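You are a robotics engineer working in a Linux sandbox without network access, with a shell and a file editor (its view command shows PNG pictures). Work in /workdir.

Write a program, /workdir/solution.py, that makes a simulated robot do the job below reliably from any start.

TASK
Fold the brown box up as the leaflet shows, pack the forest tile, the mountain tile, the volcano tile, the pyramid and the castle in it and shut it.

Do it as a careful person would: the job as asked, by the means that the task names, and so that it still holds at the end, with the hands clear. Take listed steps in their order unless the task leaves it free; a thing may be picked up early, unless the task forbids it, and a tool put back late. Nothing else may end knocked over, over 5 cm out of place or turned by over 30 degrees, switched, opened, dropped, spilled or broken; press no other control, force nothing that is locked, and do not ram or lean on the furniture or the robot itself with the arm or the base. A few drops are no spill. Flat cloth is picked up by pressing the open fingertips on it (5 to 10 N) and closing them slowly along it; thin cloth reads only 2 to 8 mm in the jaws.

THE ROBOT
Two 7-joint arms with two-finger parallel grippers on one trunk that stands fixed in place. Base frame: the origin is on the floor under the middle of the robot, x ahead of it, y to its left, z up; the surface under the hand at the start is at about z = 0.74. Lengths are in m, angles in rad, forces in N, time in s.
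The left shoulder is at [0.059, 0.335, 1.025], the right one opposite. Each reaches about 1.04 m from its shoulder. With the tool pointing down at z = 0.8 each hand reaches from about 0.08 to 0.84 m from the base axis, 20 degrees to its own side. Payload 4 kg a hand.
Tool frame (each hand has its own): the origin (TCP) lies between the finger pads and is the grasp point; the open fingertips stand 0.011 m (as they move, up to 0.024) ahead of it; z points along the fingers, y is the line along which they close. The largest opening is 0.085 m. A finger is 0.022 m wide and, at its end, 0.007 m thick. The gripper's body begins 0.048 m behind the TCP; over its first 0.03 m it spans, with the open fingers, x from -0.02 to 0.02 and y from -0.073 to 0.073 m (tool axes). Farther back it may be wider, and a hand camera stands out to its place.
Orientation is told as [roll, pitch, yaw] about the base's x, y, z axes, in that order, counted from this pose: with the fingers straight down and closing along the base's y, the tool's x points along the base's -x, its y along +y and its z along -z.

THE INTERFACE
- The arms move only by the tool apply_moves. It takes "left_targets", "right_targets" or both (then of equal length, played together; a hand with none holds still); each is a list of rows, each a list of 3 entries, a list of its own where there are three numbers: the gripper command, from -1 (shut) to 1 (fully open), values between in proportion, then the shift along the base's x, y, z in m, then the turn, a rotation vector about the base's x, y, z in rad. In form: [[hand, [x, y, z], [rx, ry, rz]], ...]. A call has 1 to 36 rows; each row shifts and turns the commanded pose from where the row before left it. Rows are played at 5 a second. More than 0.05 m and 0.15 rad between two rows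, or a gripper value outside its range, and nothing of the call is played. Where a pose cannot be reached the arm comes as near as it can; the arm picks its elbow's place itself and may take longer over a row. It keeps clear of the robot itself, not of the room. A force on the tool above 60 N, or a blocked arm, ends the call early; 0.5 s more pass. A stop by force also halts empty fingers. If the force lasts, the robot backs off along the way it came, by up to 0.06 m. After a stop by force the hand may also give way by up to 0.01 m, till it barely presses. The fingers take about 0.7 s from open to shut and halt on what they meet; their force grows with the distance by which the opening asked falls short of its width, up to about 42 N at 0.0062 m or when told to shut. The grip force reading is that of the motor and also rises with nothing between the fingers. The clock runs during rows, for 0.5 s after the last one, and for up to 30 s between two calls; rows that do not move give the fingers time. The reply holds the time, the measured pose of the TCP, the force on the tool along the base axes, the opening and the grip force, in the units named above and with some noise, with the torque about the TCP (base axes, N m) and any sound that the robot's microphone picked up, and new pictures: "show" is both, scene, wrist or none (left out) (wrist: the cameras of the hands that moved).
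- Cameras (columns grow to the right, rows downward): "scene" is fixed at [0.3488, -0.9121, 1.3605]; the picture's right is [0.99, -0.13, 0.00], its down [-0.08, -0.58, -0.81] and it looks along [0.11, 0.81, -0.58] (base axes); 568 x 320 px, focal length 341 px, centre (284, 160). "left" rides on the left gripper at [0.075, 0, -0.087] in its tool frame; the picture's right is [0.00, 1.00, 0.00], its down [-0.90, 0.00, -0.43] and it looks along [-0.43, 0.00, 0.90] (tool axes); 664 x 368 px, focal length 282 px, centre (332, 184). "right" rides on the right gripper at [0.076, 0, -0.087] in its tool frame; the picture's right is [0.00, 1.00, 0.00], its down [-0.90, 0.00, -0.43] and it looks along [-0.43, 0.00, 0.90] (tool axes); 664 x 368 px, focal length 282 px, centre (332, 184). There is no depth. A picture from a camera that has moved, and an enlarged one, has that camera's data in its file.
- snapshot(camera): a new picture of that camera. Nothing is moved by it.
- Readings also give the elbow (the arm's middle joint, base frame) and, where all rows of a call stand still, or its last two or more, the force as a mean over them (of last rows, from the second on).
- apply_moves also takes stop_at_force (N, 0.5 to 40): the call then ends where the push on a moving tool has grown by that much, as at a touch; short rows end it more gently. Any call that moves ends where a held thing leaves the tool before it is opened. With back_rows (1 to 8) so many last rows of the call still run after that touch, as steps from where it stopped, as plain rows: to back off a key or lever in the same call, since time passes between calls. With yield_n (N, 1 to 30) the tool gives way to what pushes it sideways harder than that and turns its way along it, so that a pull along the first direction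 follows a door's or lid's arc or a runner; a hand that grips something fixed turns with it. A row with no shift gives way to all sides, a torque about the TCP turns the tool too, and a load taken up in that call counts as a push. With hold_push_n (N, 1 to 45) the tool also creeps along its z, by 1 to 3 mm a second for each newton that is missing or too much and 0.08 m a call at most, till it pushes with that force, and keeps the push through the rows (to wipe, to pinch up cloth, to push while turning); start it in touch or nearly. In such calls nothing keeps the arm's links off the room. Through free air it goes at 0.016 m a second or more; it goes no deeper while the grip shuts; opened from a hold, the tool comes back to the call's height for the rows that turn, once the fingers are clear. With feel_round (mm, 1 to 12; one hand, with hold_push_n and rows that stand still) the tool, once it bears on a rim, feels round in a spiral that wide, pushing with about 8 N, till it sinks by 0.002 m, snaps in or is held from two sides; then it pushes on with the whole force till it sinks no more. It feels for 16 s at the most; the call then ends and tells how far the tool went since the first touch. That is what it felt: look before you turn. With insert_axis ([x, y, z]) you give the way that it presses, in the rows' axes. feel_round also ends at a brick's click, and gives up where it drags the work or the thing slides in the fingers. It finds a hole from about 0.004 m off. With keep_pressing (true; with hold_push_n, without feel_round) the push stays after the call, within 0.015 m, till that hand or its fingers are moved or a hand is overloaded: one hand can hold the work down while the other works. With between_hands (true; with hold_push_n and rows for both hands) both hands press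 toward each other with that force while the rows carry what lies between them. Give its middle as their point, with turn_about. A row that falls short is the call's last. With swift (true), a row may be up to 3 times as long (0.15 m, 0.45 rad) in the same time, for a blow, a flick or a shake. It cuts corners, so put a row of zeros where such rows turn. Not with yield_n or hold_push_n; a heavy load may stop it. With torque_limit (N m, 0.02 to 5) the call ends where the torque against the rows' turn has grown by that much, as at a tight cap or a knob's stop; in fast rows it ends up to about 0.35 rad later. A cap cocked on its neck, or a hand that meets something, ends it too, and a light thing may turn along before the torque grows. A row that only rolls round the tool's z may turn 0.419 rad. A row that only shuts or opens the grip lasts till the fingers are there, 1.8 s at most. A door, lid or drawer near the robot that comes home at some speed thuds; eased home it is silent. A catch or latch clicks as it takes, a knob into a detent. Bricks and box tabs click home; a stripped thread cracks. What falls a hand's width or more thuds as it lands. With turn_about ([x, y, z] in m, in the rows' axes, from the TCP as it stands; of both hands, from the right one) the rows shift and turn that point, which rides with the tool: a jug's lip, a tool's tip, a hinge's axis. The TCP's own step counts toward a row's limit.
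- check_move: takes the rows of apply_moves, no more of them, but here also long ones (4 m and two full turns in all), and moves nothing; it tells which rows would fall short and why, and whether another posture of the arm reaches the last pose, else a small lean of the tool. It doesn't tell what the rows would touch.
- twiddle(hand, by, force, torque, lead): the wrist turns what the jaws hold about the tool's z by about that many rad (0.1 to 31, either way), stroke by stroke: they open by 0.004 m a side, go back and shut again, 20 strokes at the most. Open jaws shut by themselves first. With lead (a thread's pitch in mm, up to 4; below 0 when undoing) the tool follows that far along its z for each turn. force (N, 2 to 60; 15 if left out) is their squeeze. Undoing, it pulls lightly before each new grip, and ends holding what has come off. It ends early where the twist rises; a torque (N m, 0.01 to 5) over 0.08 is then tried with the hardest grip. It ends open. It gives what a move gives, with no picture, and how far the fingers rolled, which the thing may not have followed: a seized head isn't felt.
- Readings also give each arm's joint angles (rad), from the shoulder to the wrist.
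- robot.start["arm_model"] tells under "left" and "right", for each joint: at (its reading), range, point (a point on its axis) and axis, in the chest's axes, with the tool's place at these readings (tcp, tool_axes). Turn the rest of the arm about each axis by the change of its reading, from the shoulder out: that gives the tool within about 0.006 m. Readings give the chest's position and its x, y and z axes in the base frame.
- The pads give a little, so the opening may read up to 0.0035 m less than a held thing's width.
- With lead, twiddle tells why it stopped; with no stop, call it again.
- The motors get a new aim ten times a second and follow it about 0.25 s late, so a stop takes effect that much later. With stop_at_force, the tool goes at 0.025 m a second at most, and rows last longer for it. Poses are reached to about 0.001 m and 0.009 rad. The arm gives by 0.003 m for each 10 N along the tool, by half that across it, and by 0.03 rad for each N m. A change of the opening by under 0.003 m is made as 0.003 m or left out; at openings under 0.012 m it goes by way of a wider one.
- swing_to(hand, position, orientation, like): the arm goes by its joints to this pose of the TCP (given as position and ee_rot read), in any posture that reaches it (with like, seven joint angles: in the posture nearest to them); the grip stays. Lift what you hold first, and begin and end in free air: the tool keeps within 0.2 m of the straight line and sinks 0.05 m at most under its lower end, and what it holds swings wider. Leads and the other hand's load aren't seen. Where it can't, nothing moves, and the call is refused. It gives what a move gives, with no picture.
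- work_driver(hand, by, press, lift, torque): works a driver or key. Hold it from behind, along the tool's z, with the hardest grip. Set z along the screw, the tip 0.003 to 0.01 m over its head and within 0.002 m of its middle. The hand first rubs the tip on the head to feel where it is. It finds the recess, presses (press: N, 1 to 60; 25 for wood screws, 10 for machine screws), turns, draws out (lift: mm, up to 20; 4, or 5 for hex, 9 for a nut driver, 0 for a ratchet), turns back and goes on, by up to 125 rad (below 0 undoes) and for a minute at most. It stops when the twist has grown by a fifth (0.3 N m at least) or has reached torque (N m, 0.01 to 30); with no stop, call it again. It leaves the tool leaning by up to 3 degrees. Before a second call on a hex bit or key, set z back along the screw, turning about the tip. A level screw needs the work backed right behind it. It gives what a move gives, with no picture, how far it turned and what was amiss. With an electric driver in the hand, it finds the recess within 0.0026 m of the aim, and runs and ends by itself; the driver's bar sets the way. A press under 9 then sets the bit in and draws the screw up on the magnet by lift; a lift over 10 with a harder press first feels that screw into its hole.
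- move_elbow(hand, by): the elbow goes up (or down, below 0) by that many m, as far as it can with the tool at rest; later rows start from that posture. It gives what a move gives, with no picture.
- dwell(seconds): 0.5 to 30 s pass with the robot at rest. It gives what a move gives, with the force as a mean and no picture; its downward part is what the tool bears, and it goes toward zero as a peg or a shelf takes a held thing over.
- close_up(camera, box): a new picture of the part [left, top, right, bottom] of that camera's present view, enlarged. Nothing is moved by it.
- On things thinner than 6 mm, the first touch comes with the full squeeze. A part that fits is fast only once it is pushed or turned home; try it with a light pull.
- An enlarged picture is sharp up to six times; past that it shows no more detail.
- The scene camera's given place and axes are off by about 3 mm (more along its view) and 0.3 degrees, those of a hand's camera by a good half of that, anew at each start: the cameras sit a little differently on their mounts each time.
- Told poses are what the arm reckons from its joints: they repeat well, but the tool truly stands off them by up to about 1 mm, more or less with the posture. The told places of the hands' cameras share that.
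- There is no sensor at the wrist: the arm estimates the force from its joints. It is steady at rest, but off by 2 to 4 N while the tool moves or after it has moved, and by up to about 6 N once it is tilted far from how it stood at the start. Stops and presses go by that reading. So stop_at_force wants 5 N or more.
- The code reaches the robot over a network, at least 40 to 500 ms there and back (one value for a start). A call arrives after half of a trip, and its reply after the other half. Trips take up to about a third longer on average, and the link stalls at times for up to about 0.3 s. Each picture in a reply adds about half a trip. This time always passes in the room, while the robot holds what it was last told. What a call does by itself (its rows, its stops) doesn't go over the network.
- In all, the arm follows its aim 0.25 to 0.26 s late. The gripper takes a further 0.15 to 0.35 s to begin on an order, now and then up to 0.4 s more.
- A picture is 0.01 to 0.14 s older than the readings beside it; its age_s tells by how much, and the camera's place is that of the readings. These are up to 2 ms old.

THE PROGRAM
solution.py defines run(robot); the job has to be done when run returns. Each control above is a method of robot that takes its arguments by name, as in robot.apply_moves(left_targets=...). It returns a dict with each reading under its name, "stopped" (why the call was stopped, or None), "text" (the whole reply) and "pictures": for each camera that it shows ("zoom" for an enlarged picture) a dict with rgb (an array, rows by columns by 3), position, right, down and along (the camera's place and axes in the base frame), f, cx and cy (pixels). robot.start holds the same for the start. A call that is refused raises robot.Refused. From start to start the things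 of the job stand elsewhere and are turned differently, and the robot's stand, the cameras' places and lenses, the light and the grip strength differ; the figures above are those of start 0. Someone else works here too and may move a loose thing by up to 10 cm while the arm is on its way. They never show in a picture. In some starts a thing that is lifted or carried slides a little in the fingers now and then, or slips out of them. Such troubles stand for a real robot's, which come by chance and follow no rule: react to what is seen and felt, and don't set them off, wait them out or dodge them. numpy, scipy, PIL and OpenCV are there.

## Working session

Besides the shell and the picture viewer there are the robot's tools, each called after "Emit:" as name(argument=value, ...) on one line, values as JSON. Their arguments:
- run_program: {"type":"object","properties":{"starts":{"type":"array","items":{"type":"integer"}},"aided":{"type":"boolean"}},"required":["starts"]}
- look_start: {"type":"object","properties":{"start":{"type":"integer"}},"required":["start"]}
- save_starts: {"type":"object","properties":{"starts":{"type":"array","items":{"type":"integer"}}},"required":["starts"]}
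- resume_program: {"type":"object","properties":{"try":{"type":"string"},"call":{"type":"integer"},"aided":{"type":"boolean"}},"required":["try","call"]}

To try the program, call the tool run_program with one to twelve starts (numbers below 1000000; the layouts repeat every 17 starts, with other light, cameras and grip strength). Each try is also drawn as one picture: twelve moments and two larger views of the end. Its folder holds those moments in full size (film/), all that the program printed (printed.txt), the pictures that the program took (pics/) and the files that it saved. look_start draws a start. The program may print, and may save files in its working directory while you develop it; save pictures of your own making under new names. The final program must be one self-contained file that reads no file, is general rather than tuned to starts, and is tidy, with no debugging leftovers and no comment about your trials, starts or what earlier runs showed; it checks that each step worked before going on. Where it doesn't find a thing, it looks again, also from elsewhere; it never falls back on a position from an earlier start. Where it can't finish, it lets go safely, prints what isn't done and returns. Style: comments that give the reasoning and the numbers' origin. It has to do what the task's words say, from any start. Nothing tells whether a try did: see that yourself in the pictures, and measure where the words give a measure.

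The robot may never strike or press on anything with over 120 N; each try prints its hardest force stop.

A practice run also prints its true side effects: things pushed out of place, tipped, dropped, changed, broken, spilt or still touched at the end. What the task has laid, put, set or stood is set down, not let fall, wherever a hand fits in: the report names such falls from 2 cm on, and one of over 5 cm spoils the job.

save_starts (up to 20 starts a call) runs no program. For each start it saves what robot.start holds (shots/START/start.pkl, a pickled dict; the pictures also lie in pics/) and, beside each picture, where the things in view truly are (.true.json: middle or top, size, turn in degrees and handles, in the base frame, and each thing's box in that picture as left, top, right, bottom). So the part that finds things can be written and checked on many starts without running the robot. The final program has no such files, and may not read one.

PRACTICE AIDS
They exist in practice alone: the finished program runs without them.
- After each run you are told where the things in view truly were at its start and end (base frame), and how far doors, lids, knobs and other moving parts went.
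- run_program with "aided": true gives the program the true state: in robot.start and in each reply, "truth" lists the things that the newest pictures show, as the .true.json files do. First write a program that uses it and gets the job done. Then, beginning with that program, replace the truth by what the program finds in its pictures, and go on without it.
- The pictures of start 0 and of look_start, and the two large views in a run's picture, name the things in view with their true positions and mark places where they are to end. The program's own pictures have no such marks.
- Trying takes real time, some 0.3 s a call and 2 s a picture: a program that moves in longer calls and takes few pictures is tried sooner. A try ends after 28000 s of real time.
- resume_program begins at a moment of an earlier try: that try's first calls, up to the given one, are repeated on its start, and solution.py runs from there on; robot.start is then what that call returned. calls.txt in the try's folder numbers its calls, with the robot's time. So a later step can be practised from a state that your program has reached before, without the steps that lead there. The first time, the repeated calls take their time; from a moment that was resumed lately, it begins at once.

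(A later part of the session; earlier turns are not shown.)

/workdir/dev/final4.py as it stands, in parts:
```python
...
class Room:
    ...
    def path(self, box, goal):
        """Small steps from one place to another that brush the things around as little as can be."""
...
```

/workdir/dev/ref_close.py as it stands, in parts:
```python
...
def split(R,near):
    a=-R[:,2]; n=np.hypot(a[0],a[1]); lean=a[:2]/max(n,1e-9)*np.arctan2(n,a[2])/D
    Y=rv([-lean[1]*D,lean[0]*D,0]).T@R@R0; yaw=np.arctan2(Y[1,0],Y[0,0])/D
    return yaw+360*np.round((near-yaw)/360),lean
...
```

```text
truly, parts that move: brown box front wall turns from 90 (shut) to 0 (open) degrees: -0 at the start, -0.2 to 90.6 on the way, 89.4 at the end; brown box wall top turns from 90 (shut) to 0 (open) degrees: -0 at the start, -0.2 to 91.1 on the way, 89.4 at the end; brown box left front ear turns from 90 (shut) to 0 (open) degrees: -0 at the start, -27.9 to 147.5 on the way, 89.6 at the end; brown box left side turns from 90 (shut) to 0 (open) degrees: 0 at the start, 0 to 146.6 on the way, 89.5 at the end; brown box inner wall turns from 90 (shut) to 0 (open) degrees: -0 at the start, -0 to 128.8 on the way, 89.8 at the end; brown box back wall turns from 90 (shut) to 0 (open) degrees: -0 at the start, -0.6 to 90.5 on the way, 90.5 at the end; brown box right front ear turns from 90 (shut) to 0 (open) degrees: -0 at the start, -27.9 to 148.2 on the way, 89.6 at the end; brown box right side turns from 90 (shut) to 0 (open) degrees: 0 at the start, 0 to 146.7 on the way, 89.5 at the end
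The box is folded, the five tiles are in it and the lid is shut.

start 4110: the program ran to its end; ended at 826 s after 391 calls; force stops 0; side effects: none; picture: runs/102_start4110/film.png
truly, at the start (base frame, m): brown box middle [0.548, -0.238, 0.741], turned 178.0 degrees; forest tile middle [0.51, 0.067, 0.756], turned 163.0 degrees; brown box inside top [0.548, -0.24, 0.743], turned 178.0 degrees; mountain tile middle [0.591, 0.042, 0.756], turned 163.0 degrees; volcano tile middle [0.672, 0.016, 0.756], turned 163.0 degrees; pyramid middle [0.571, 0.131, 0.756], turned 163.0 degrees; castle middle [0.657, 0.105, 0.756], turned 163.0 degrees; tile board middle [0.603, 0.08, 0.743], turned -107.0 degrees; brown box right side middle [0.427, -0.234, 0.741], turned to 0.0 degrees (shut 90.0, open 0.0); brown box front wall middle [0.552, -0.132, 0.741], turned to -0.0 degrees (shut 90.0, open 0.0); brown box right front ear middle [0.431, -0.127, 0.741], turned to -0.0 degrees (shut 90.0, open 0.0); brown box wall top middle [0.553, -0.104, 0.741], turned to -0.0 degrees (shut 90.0, open 0.0); brown box back wall middle [0.545, -0.344, 0.741], turned to -0.0 degrees (shut 90.0, open 0.0); brown box right back ear middle [0.424, -0.34, 0.741], turned to 0.0 degrees (shut 90.0, open 0.0); brown box inner wall middle [0.553, -0.077, 0.741], turned to -0.0 degrees (shut 90.0, open 0.0); brown box left side middle [0.669, -0.242, 0.741], turned to 0.0 degrees (shut 90.0, open 0.0)
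truly, at the end (base frame, m): brown box middle [0.554, -0.124, 0.741], turned -177.0 degrees; brown box inside top [0.554, -0.126, 0.743], turned -177.0 degrees; brown box wall top middle [0.55, -0.046, 0.791], turned to 89.8 degrees (shut 90.0, open 0.0); brown box lid middle [0.555, -0.129, 0.787], turned to 92.1 degrees (shut 90.0, open 0.0); brown box inner wall middle [0.55, -0.05, 0.766], turned to 89.4 degrees (shut 90.0, open 0.0); brown box front wall middle [0.549, -0.042, 0.766], turned to 89.4 degrees (shut 90.0, open 0.0); brown box lid flap middle [0.55, -0.056, 0.764], turned to 97.7 degrees (shut 90.0, open 0.0); brown box back wall middle [0.559, -0.205, 0.766], turned to 90.5 degrees (shut 90.0, open 0.0); brown box right lid wing middle [0.462, -0.132, 0.768], turned to 87.8 degrees (shut 90.0, open 0.0); brown box right side middle [0.458, -0.13, 0.766], turned to 89.5 degrees (shut 90.0, open 0.0); brown box left lid wing middle [0.647, -0.121, 0.768], turned to 87.8 degrees (shut 90.0, open 0.0); brown box left side middle [0.651, -0.118, 0.766], turned to 89.5 degrees (shut 90.0, open 0.0); brown box left front ear middle [0.617, -0.042, 0.766], turned to 89.6 degrees (shut 90.0, open 0.0); tile board middle [0.605, 0.079, 0.743], turned -107.0 degrees; box leaflet middle [0.922, -0.179, 0.873], turned -99.0 degrees
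truly, parts that move: brown box right side turns from 90 (shut) to 0 (open) degrees: 0 at the start, 0 to 147.3 on the way, 89.5 at the end; brown box front wall turns from 90 (shut) to 0 (open) degrees: -0 at the start, -0.2 to 90.6 on the way, 89.4 at the end; brown box right front ear turns from 90 (shut) to 0 (open) degrees: -0 at the start, -30.4 to 148 on the way, 89.6 at the end; brown box wall top turns from 90 (shut) to 0 (open) degrees: -0 at the start, -0.1 to 91.4 on the way, 89.8 at the end; brown box back wall turns from 90 (shut) to 0 (open) degrees: -0 at the start, -0.5 to 90.5 on the way, 90.5 at the end; brown box right back ear turns from 90 (shut) to 0 (open) degrees: 0 at the start, -30.4 to 147.4 on the way, 90 at the end; brown box inner wall turns from 90 (shut) to 0 (open) degrees: -0 at the start, -0 to 129.2 on the way, 89.4 at the end; brown box left side turns from 90 (shut) to 0 (open) degrees: 0 at the start, 0 to 146.5 on the way, 89.5 at the end
The box is folded, the five tiles are in it and the lid is shut.

start 4111: the program ran to its end; ended at 806 s after 385 calls; force stops 0; side effects: none; picture: runs/102_start4111/film.png
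truly, at the start (base frame, m): brown box middle [0.466, -0.084, 0.741], turned -141.0 degrees; forest tile middle [0.679, 0.21, 0.756], turned -7.0 degrees; brown box inside top [0.467, -0.085, 0.743], turned -141.0 degrees; mountain tile middle [0.595, 0.221, 0.756], turned -7.0 degrees; volcano tile middle [0.511, 0.231, 0.756], turned -7.0 degrees; pyramid middle [0.63, 0.136, 0.756], turned -7.0 degrees; castle middle [0.541, 0.147, 0.756], turned -7.0 degrees; brown box front wall middle [0.399, -0.002, 0.741], turned to -0.0 degrees (shut 90.0, open 0.0); tile board middle [0.59, 0.181, 0.743], turned 83.0 degrees; brown box wall top middle [0.381, 0.02, 0.741], turned to -0.0 degrees (shut 90.0, open 0.0); brown box left side middle [0.56, -0.007, 0.741], turned to 0.0 degrees (shut 90.0, open 0.0); brown box right side middle [0.372, -0.161, 0.741], turned to 0.0 degrees (shut 90.0, open 0.0); brown box back wall middle [0.533, -0.166, 0.741], turned to -0.0 degrees (shut 90.0, open 0.0); brown box inner wall middle [0.364, 0.041, 0.741], turned to -0.0 degrees (shut 90.0, open 0.0); brown box left front ear middle [0.491, 0.076, 0.741], turned to -0.0 degrees (shut 90.0, open 0.0); brown box right front ear middle [0.304, -0.078, 0.741], turned to -0.0 degrees (shut 90.0, open 0.0)
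truly, at the end (base frame, m): brown box middle [0.493, -0.086, 0.741], turned -175.0 degrees; brown box inside top [0.494, -0.087, 0.743], turned -175.0 degrees; brown box wall top middle [0.486, -0.007, 0.79], turned to 90.6 degrees (shut 90.0, open 0.0); brown box lid middle [0.494, -0.09, 0.787], turned to 92.1 degrees (shut 90.0, open 0.0); brown box inner wall middle [0.487, -0.011, 0.766], turned to 88.5 degrees (shut 90.0, open 0.0); brown box front wall middle [0.486, -0.004, 0.766], turned to 89.4 degrees (shut 90.0, open 0.0); brown box back wall middle [0.501, -0.167, 0.766], turned to 90.5 degrees (shut 90.0, open 0.0); brown box lid flap middle [0.487, -0.017, 0.764], turned to 95.7 degrees (shut 90.0, open 0.0); brown box right lid wing middle [0.401, -0.096, 0.768], turned to 87.8 degrees (shut 90.0, open 0.0); brown box right side middle [0.397, -0.095, 0.766], turned to 89.5 degrees (shut 90.0, open 0.0); brown box left lid wing middle [0.586, -0.08, 0.768], turned to 87.8 degrees (shut 90.0, open 0.0); brown box left side middle [0.59, -0.077, 0.766], turned to 89.5 degrees (shut 90.0, open 0.0); brown box left front ear middle [0.553, -0.001, 0.766], turned to 89.6 degrees (shut 90.0, open 0.0); box leaflet middle [0.863, -0.131, 0.873], turned -94.0 degrees; tile board middle [0.59, 0.181, 0.743], turned 83.0 degrees
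truly, parts that move: brown box front wall turns from 90 (shut) to 0 (open) degrees: -0 at the start, -0.2 to 90.6 on the way, 89.4 at the end; brown box wall top turns from 90 (shut) to 0 (open) degrees: -0 at the start, -0.2 to 91.5 on the way, 90.6 at the end; brown box left side turns from 90 (shut) to 0 (open) degrees: 0 at the start, 0 to 146.7 on the way, 89.5 at the end; brown box right side turns from 90 (shut) to 0 (open) degrees: 0 at the start, 0 to 147.9 on the way, 89.5 at the end; brown box back wall turns from 90 (shut) to 0 (open) degrees: -0 at the start, -0.7 to 90.5 on the way, 90.5 at the end; brown box inner wall turns from 90 (shut) to 0 (open) degrees: -0 at the start, -0 to 128.8 on the way, 88.5 at the end; brown box left front ear turns from 90 (shut) to 0 (open) degrees: -0 at the start, -27.9 to 148 on the way, 89.6 at the end; brown box right front ear turns from 90 (shut) to 0 (open) degrees: -0 at the start, -33.5 to 148 on the way, 89.6 at the end
The box is folded, the five tiles are in it and the lid is shut.

start 4112: the program ran to its end; ended at 816 s after 382 calls; force stops 0; side effects: none; picture: runs/102_start4112/film.png
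truly, at the start (base frame, m): brown box middle [0.441, -0.05, 0.741], turned -151.0 degrees; forest tile middle [0.452, 0.197, 0.756], turned -87.0 degrees; brown box inside top [0.441, -0.052, 0.743], turned -151.0 degrees; mountain tile middle [0.447, 0.281, 0.756], turned -87.0 degrees; volcano tile middle [0.442, 0.366, 0.756], turned -87.0 degrees; pyramid middle [0.37, 0.232, 0.756], turned -87.0 degrees; castle middle [0.365, 0.321, 0.756], turned -87.0 degrees; tile board middle [0.407, 0.279, 0.743], turned 3.0 degrees; flannel middle [0.676, 0.45, 0.756], its own corners [[0.792, 0.5, 0.741], [0.728, 0.417, 0.741], [0.598, 0.381, 0.741], [0.602, 0.531, 0.741]], 33% lying open; brown box front wall middle [0.389, 0.043, 0.741], turned to -0.0 degrees (shut 90.0, open 0.0); brown box wall top middle [0.376, 0.067, 0.741], turned to -0.0 degrees (shut 90.0, open 0.0); brown box right front ear middle [0.283, -0.014, 0.741], turned to -0.0 degrees (shut 90.0, open 0.0); brown box inner wall middle [0.363, 0.091, 0.741], turned to 0.0 degrees (shut 90.0, open 0.0); brown box right side middle [0.334, -0.109, 0.741], turned to 0.0 degrees (shut 90.0, open 0.0); brown box left front ear middle [0.495, 0.102, 0.741], turned to -0.0 degrees (shut 90.0, open 0.0); brown box left side middle [0.547, 0.008, 0.741], turned to 0.0 degrees (shut 90.0, open 0.0)
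truly, at the end (base frame, m): brown box middle [0.487, -0.045, 0.741], turned -176.0 degrees; brown box inside top [0.488, -0.047, 0.743], turned -176.0 degrees; brown box wall top middle [0.482, 0.033, 0.79], turned to 92.4 degrees (shut 90.0, open 0.0); brown box lid middle [0.488, -0.049, 0.787], turned to 92.1 degrees (shut 90.0, open 0.0); brown box inner wall middle [0.482, 0.03, 0.766], turned to 86.8 degrees (shut 90.0, open 0.0); brown box front wall middle [0.481, 0.037, 0.766], turned to 89.4 degrees (shut 90.0, open 0.0); brown box back wall middle [0.493, -0.126, 0.766], turned to 90.5 degrees (shut 90.0, open 0.0); brown box lid flap middle [0.482, 0.023, 0.764], turned to 96.7 degrees (shut 90.0, open 0.0); brown box right lid wing middle [0.395, -0.054, 0.768], turned to 87.8 degrees (shut 90.0, open 0.0); brown box right side middle [0.391, -0.052, 0.766], turned to 89.5 degrees (shut 90.0, open 0.0); brown box left lid wing middle [0.58, -0.04, 0.768], turned to 87.8 degrees (shut 90.0, open 0.0); brown box left side middle [0.584, -0.038, 0.766], turned to 89.5 degrees (shut 90.0, open 0.0); brown box left front ear middle [0.549, 0.038, 0.766], turned to 89.6 degrees (shut 90.0, open 0.0); box leaflet middle [0.845, -0.013, 0.873], turned -75.0 degrees; tile board middle [0.403, 0.281, 0.743], turned 5.0 degrees
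truly, parts that move: brown box front wall turns from 90 (shut) to 0 (open) degrees: -0 at the start, -0.2 to 90.6 on the way, 89.4 at the end; brown box wall top turns from 90 (shut) to 0 (open) degrees: -0 at the start, -0.1 to 94.2 on the way, 92.4 at the end; brown box right front ear turns from 90 (shut) to 0 (open) degrees: -0 at the start, -30.9 to 147.9 on the way, 89.6 at the end; brown box inner wall turns from 90 (shut) to 0 (open) degrees: 0 at the start, 0 to 129.7 on the way, 86.8 at the end; brown box right side turns from 90 (shut) to 0 (open) degrees: 0 at the start, 0 to 147.3 on the way, 89.5 at the end; brown box left front ear turns from 90 (shut) to 0 (open) degrees: -0 at the start, -27.7 to 148 on the way, 89.6 at the end; brown box left side turns from 90 (shut) to 0 (open) degrees: 0 at the start, 0 to 146 on the way, 89.5 at the end; brown box right lid wing turns from 90 (shut) to 0 (open) degrees: 0 at the start, 0 to 95.2 on the way, 87.8 at the end
The box is folded, the five tiles are in it and the lid is shut.
```

```bash
cd /workdir && cmp solution.py /tmp/final4.py && cmp solution.py runs/102_start4112/solution.py && echo same && python3 - <<'E'
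import glob,os
from PIL import Image, ImageDraw
runs=sorted(glob.glob('/workdir/runs/102_*')); W,H=280,155
im=Image.new('RGB',(W*6,H*4))
for r,run in enumerate(runs):
    fs=sorted(glob.glob(run+'/pics/*.png'))
    for c,f in enumerate([fs[-6],fs[-2]]):
        p=Image.open(f).resize((W,H)); ImageDraw.Draw(p).text((4,4),run[-4:],fill=(255,255,0)); im.paste(p,((r%3*2+c)*W,r//3*H))
    s=''.join(os.path.basename(f).split('_')[1][0].upper() for f in fs)
    print(run[-4:],len(s),s)
im.save('/workdir/pics/ends.png')
E
```

```text
same
4101 68 LRSLRLRLRLLRLRLRLRLRRRRRRRRRLLLRLRLRRRRRRRRRRRLLLRLLRLLRLLRLLRLRRLRL
4102 68 LRSLRLRLRLLRLRLRRRRRRRRRLLLRLRLRLRLRRRRRRRRRRRLLLRLLRLLRLLRLLRLRRLRL
4103 75 LRSLRLRLRLLRLRLRRRRRRRRRLLLRLLLLLLRLRLRLRLRRRRRRRRRRRLLLRLLRLLRLLRLLRLRRLRL
4104 72 LRSLRLRLRLLRLRLRLRLRRRRRRRRRLLLRLRLRLRLRRRRRRRRRRRLLLRLLRLLRLLRLLRLRRLRL
4105 68 LRSLRLRLRLLRLRLRLRLRRRRRRRRRLLLRLRLRRRRRRRRRRRLLLRLLRLLRLLRLLRLRRLRL
4106 76 LRSLRLRLRLLRLRLRLRLRLRLRRRRRRRRRLLLRLRLRLRLRRRRRRRRRRRLLLRLLRLLRLLRLLRLRRLRL
4107 62 LRSLRLRLRLLRLRLRRRRRRRRRLLLRRRRRRRRRRRLLLLLRLLRLLRLLRLLRLRRLRL
4108 79 LRSLRLRLRLLRLRLRLRLRLRLRRRRRRRRRLLLRLRLRLRLRRRRRRRRRRRRLLLRLLLLRLLRLLRLLRLRRLRL
4109 82 LRSLRLRLRLLRLRLRLRLRLRLRLRLRRRRRRRRRLLLRLRLRLRLRRRRRRRRRRRRRLLLRLLRLLRLLRLLRLRRLRL
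4110 72 LRSLRLRLRLLRLRLRRRRRRRRRLLLRLRLRLRLRRRRRRRRRRRRLLLRLLLLLRLLRLLRLLRLRRLRL
4111 72 LRSLRLRLRLLRLRLRLRLRLRLRRRRRRRRRLLLRLRLRRRRRRRRRRRLLLRLLRLLRLLRLLRLRRLRL
4112 71 LRSLRLRLRLLRLRLRLRLRRRRRRRRRLLLRLRLRRRRRRRRRRRLLLRLLRLLRLLRLLLLLRLRRLRL
```

View /workdir/pics/ends.png

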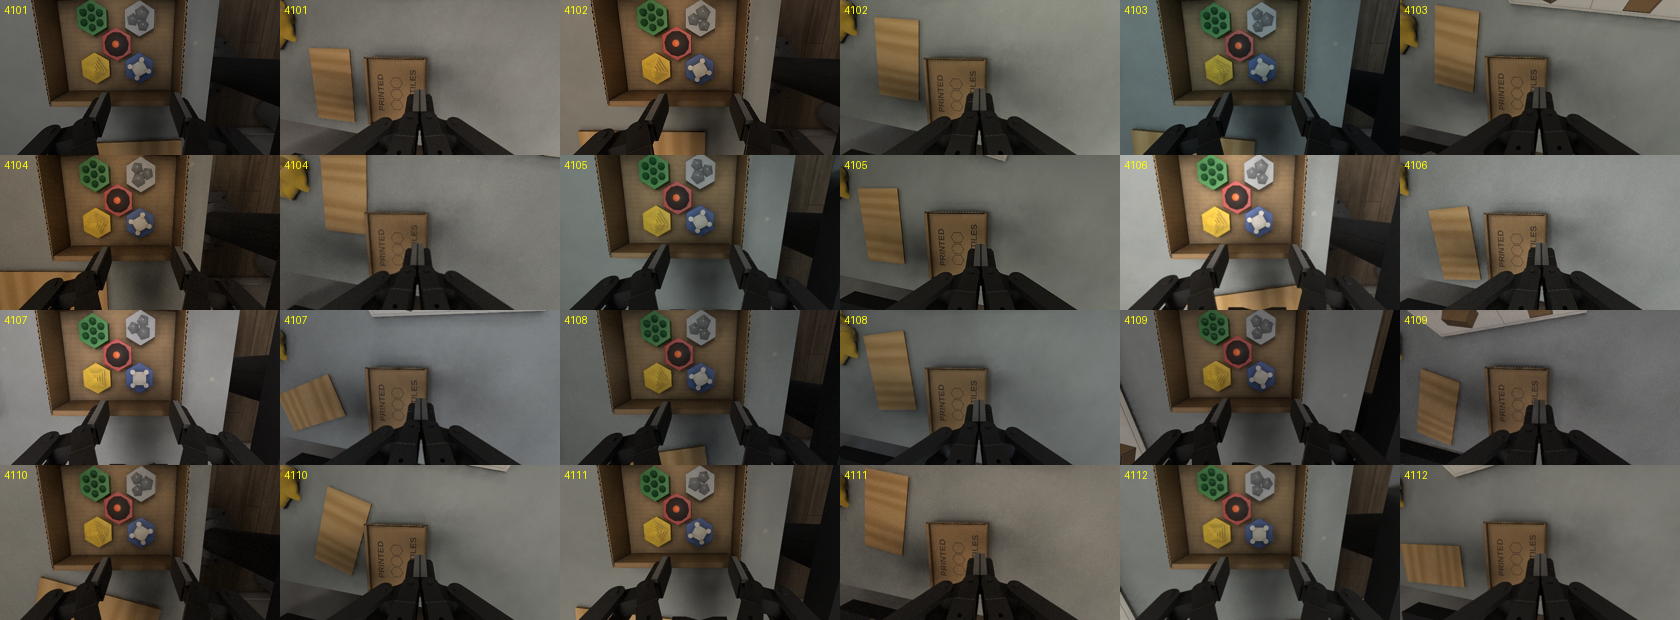

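```bash
cd /workdir && python3 - <<'E'
import glob,os
from PIL import Image, ImageDraw
W,H=270,150
rows=[('4103',27,34),('4108',60,65),('4110',52,57),('4112',62,66),('4107',39,43)]
im=Image.new('RGB',(W*6,H*len(rows)))
for r,(n,a,b) in enumerate(rows):
    run=glob.glob('runs/102_start'+n)[0]
    allf=sorted(glob.glob(run+'/pics/*.png'))
    calls=[l.split() for l in open(run+'/calls.txt') if l[0].isdigit()]
    snaps=[c for c in calls if c[3]=='snapshot']
    idx=[k for k in range(a,b) if 'left' in allf[k]][:6]
    for c,k in enumerate(idx):
        p=Image.open(allf[k]).resize((W,H)); ImageDraw.Draw(p).text((4,4),n+' call '+snaps[k-3][0],fill=(255,255,0)); im.paste(p,(c*W,r*H))
    if n in('4108','4110','4112'):
        lo,hi=int(snaps[idx[0]-3][0]),int(snaps[idx[-1]-3][0])
        seq=[c for c in calls if lo<=int(c[0])<=hi]
        print(n,' '.join(f"{c[0]}{'S' if c[3]=='snapshot' else ''}:{float(c[1])-float(p[1]):.1f}" for p,c in zip(seq,seq[1:])))
im.save('pics/tilepics.png')
E
```

```text
4108 308:1.4 309:2.8 310:1.1 311:1.2 312:1.9 313:3.5 314S:0.3 315:3.2 316S:0.2 317:1.4 318:3.6 319:0.9 320:2.2 321:2.7 322S:0.3 323:3.5 324:3.7 325:1.8 326:1.1 327:1.2 328:1.5 329S:0.3
4110 286:1.7 287:3.6 288:0.8 289:3.0 290:2.0 291:1.1 292:1.0 293:1.6 294:3.2 295S:0.1 296:3.4 297S:0.2 298:3.0 299S:0.1
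4112 334:2.8 335S:0.1 336:1.2 337:3.5 338:0.8 339:0.8 340:2.2 341:3.7 342S:0.1 343:2.7 344:3.5 345:1.6 346:1.0 347:1.1 348:1.4 349S:0.1
```

View /workdir/pics/tilepics.png

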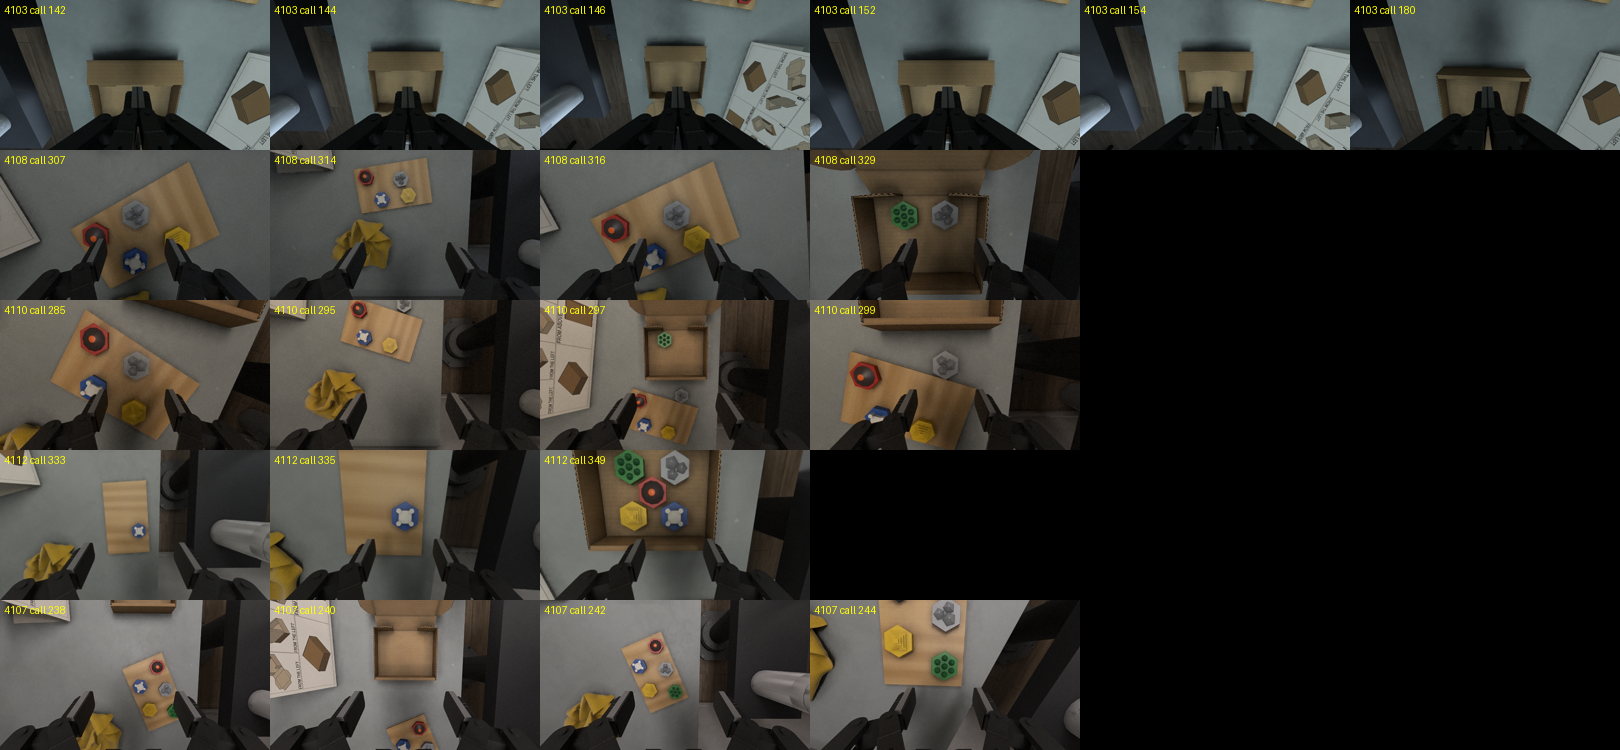

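```bash
cd /workdir && cat > solution.py <<'E'
def run(robot):
    print(robot.start["stopped"], "| width", robot.start["left_gripper_width"], robot.start["left_position"])
E
```

```text
(no output)
```

Emit:
resume_program(try="102_start4110", call=289)

```text
start 4110: the program ran to its end; ended at 639 s after 0 calls; force stops 0; side effects: mountain tile is still touched; picture: runs/103_start4110/film.png
truly, at the start (base frame, m): brown box middle [0.548, -0.238, 0.741], turned 178.0 degrees; forest tile middle [0.51, 0.067, 0.756], turned 163.0 degrees; brown box inside top [0.548, -0.24, 0.743], turned 178.0 degrees; mountain tile middle [0.591, 0.042, 0.756], turned 163.0 degrees; volcano tile middle [0.672, 0.016, 0.756], turned 163.0 degrees; pyramid middle [0.571, 0.131, 0.756], turned 163.0 degrees; castle middle [0.657, 0.105, 0.756], turned 163.0 degrees; tile board middle [0.603, 0.08, 0.743], turned -107.0 degrees; brown box right side middle [0.427, -0.234, 0.741], turned to 0.0 degrees (shut 90.0, open 0.0); brown box front wall middle [0.552, -0.132, 0.741], turned to -0.0 degrees (shut 90.0, open 0.0); brown box right front ear middle [0.431, -0.127, 0.741], turned to -0.0 degrees (shut 90.0, open 0.0); brown box wall top middle [0.553, -0.104, 0.741], turned to -0.0 degrees (shut 90.0, open 0.0); brown box back wall middle [0.545, -0.344, 0.741], turned to -0.0 degrees (shut 90.0, open 0.0); brown box right back ear middle [0.424, -0.34, 0.741], turned to 0.0 degrees (shut 90.0, open 0.0); brown box inner wall middle [0.553, -0.077, 0.741], turned to -0.0 degrees (shut 90.0, open 0.0); brown box left side middle [0.669, -0.242, 0.741], turned to 0.0 degrees (shut 90.0, open 0.0)
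truly, at the end (base frame, m): brown box middle [0.544, -0.148, 0.741], turned -180.0 degrees; forest tile middle [0.582, -0.195, 0.753], turned 150.0 degrees; brown box inside top [0.544, -0.15, 0.743], turned -180.0 degrees; mountain tile middle [0.59, 0.041, 0.756], turned 164.0 degrees; volcano tile middle [0.672, 0.016, 0.756], turned 163.0 degrees; pyramid middle [0.572, 0.131, 0.756], turned 163.0 degrees; castle middle [0.658, 0.104, 0.756], turned 163.0 degrees; tile board middle [0.603, 0.08, 0.743], turned -107.0 degrees; brown box left front ear middle [0.611, -0.069, 0.766], turned to 89.6 degrees (shut 90.0, open 0.0); brown box front wall middle [0.543, -0.066, 0.766], turned to 89.4 degrees (shut 90.0, open 0.0); brown box wall top middle [0.543, -0.069, 0.791], turned to 89.9 degrees (shut 90.0, open 0.0); brown box inner wall middle [0.543, -0.073, 0.766], turned to 89.3 degrees (shut 90.0, open 0.0); brown box right lid wing middle [0.442, -0.293, 0.852], turned to 53.7 degrees (shut 90.0, open 0.0); brown box right front ear middle [0.476, -0.07, 0.766], turned to 89.6 degrees (shut 90.0, open 0.0); brown box lid flap middle [0.545, -0.324, 0.915], turned to 96.3 degrees (shut 90.0, open 0.0); brown box left side middle [0.641, -0.147, 0.766], turned to 89.2 degrees (shut 90.0, open 0.0)
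truly, parts that move: brown box right side turns from 90 (shut) to 0 (open) degrees: 0 at the start, 0 to 147.3 on the way, 89.2 at the end; brown box front wall turns from 90 (shut) to 0 (open) degrees: -0 at the start, -0.2 to 90.6 on the way, 89.4 at the end; brown box right front ear turns from 90 (shut) to 0 (open) degrees: -0 at the start, -30.4 to 148 on the way, 89.6 at the end; brown box wall top turns from 90 (shut) to 0 (open) degrees: -0 at the start, -0.1 to 91.4 on the way, 89.9 at the end; brown box back wall turns from 90 (shut) to 0 (open) degrees: -0 at the start, -0.5 to 45.2 on the way, 43.9 at the end; brown box right back ear turns from 90 (shut) to 0 (open) degrees: 0 at the start, -30.4 to 147.4 on the way, 85.7 at the end; brown box inner wall turns from 90 (shut) to 0 (open) degrees: -0 at the start, -0 to 129.2 on the way, 89.3 at the end; brown box left side turns from 90 (shut) to 0 (open) degrees: 0 at the start, 0 to 146.5 on the way, 89.2 at the end
None | width 0.0469 [0.5882, 0.0487, 0.7707]
```

```bash
cd /workdir && cp /tmp/final4.py solution.py && cmp solution.py runs/102_start4112/solution.py && echo "restored: identical to the tested file" && grep -n -E "open\(|truth|pickle|np\.load|imread|imwrite|\.save\(" solution.py; grep -n "print(" solution.py; python3 -c "import solution; print(solution.run)"
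```

```text
restored: identical to the tested file
1812:            print(f"Stopped: {reason}. Not done: {', '.join(name for name, _ in STEPS[k:])}.")
1814:    print("The box is folded, the five tiles are in it and the lid is shut.")
<function run at 0x7f4c36d3bd80>
```

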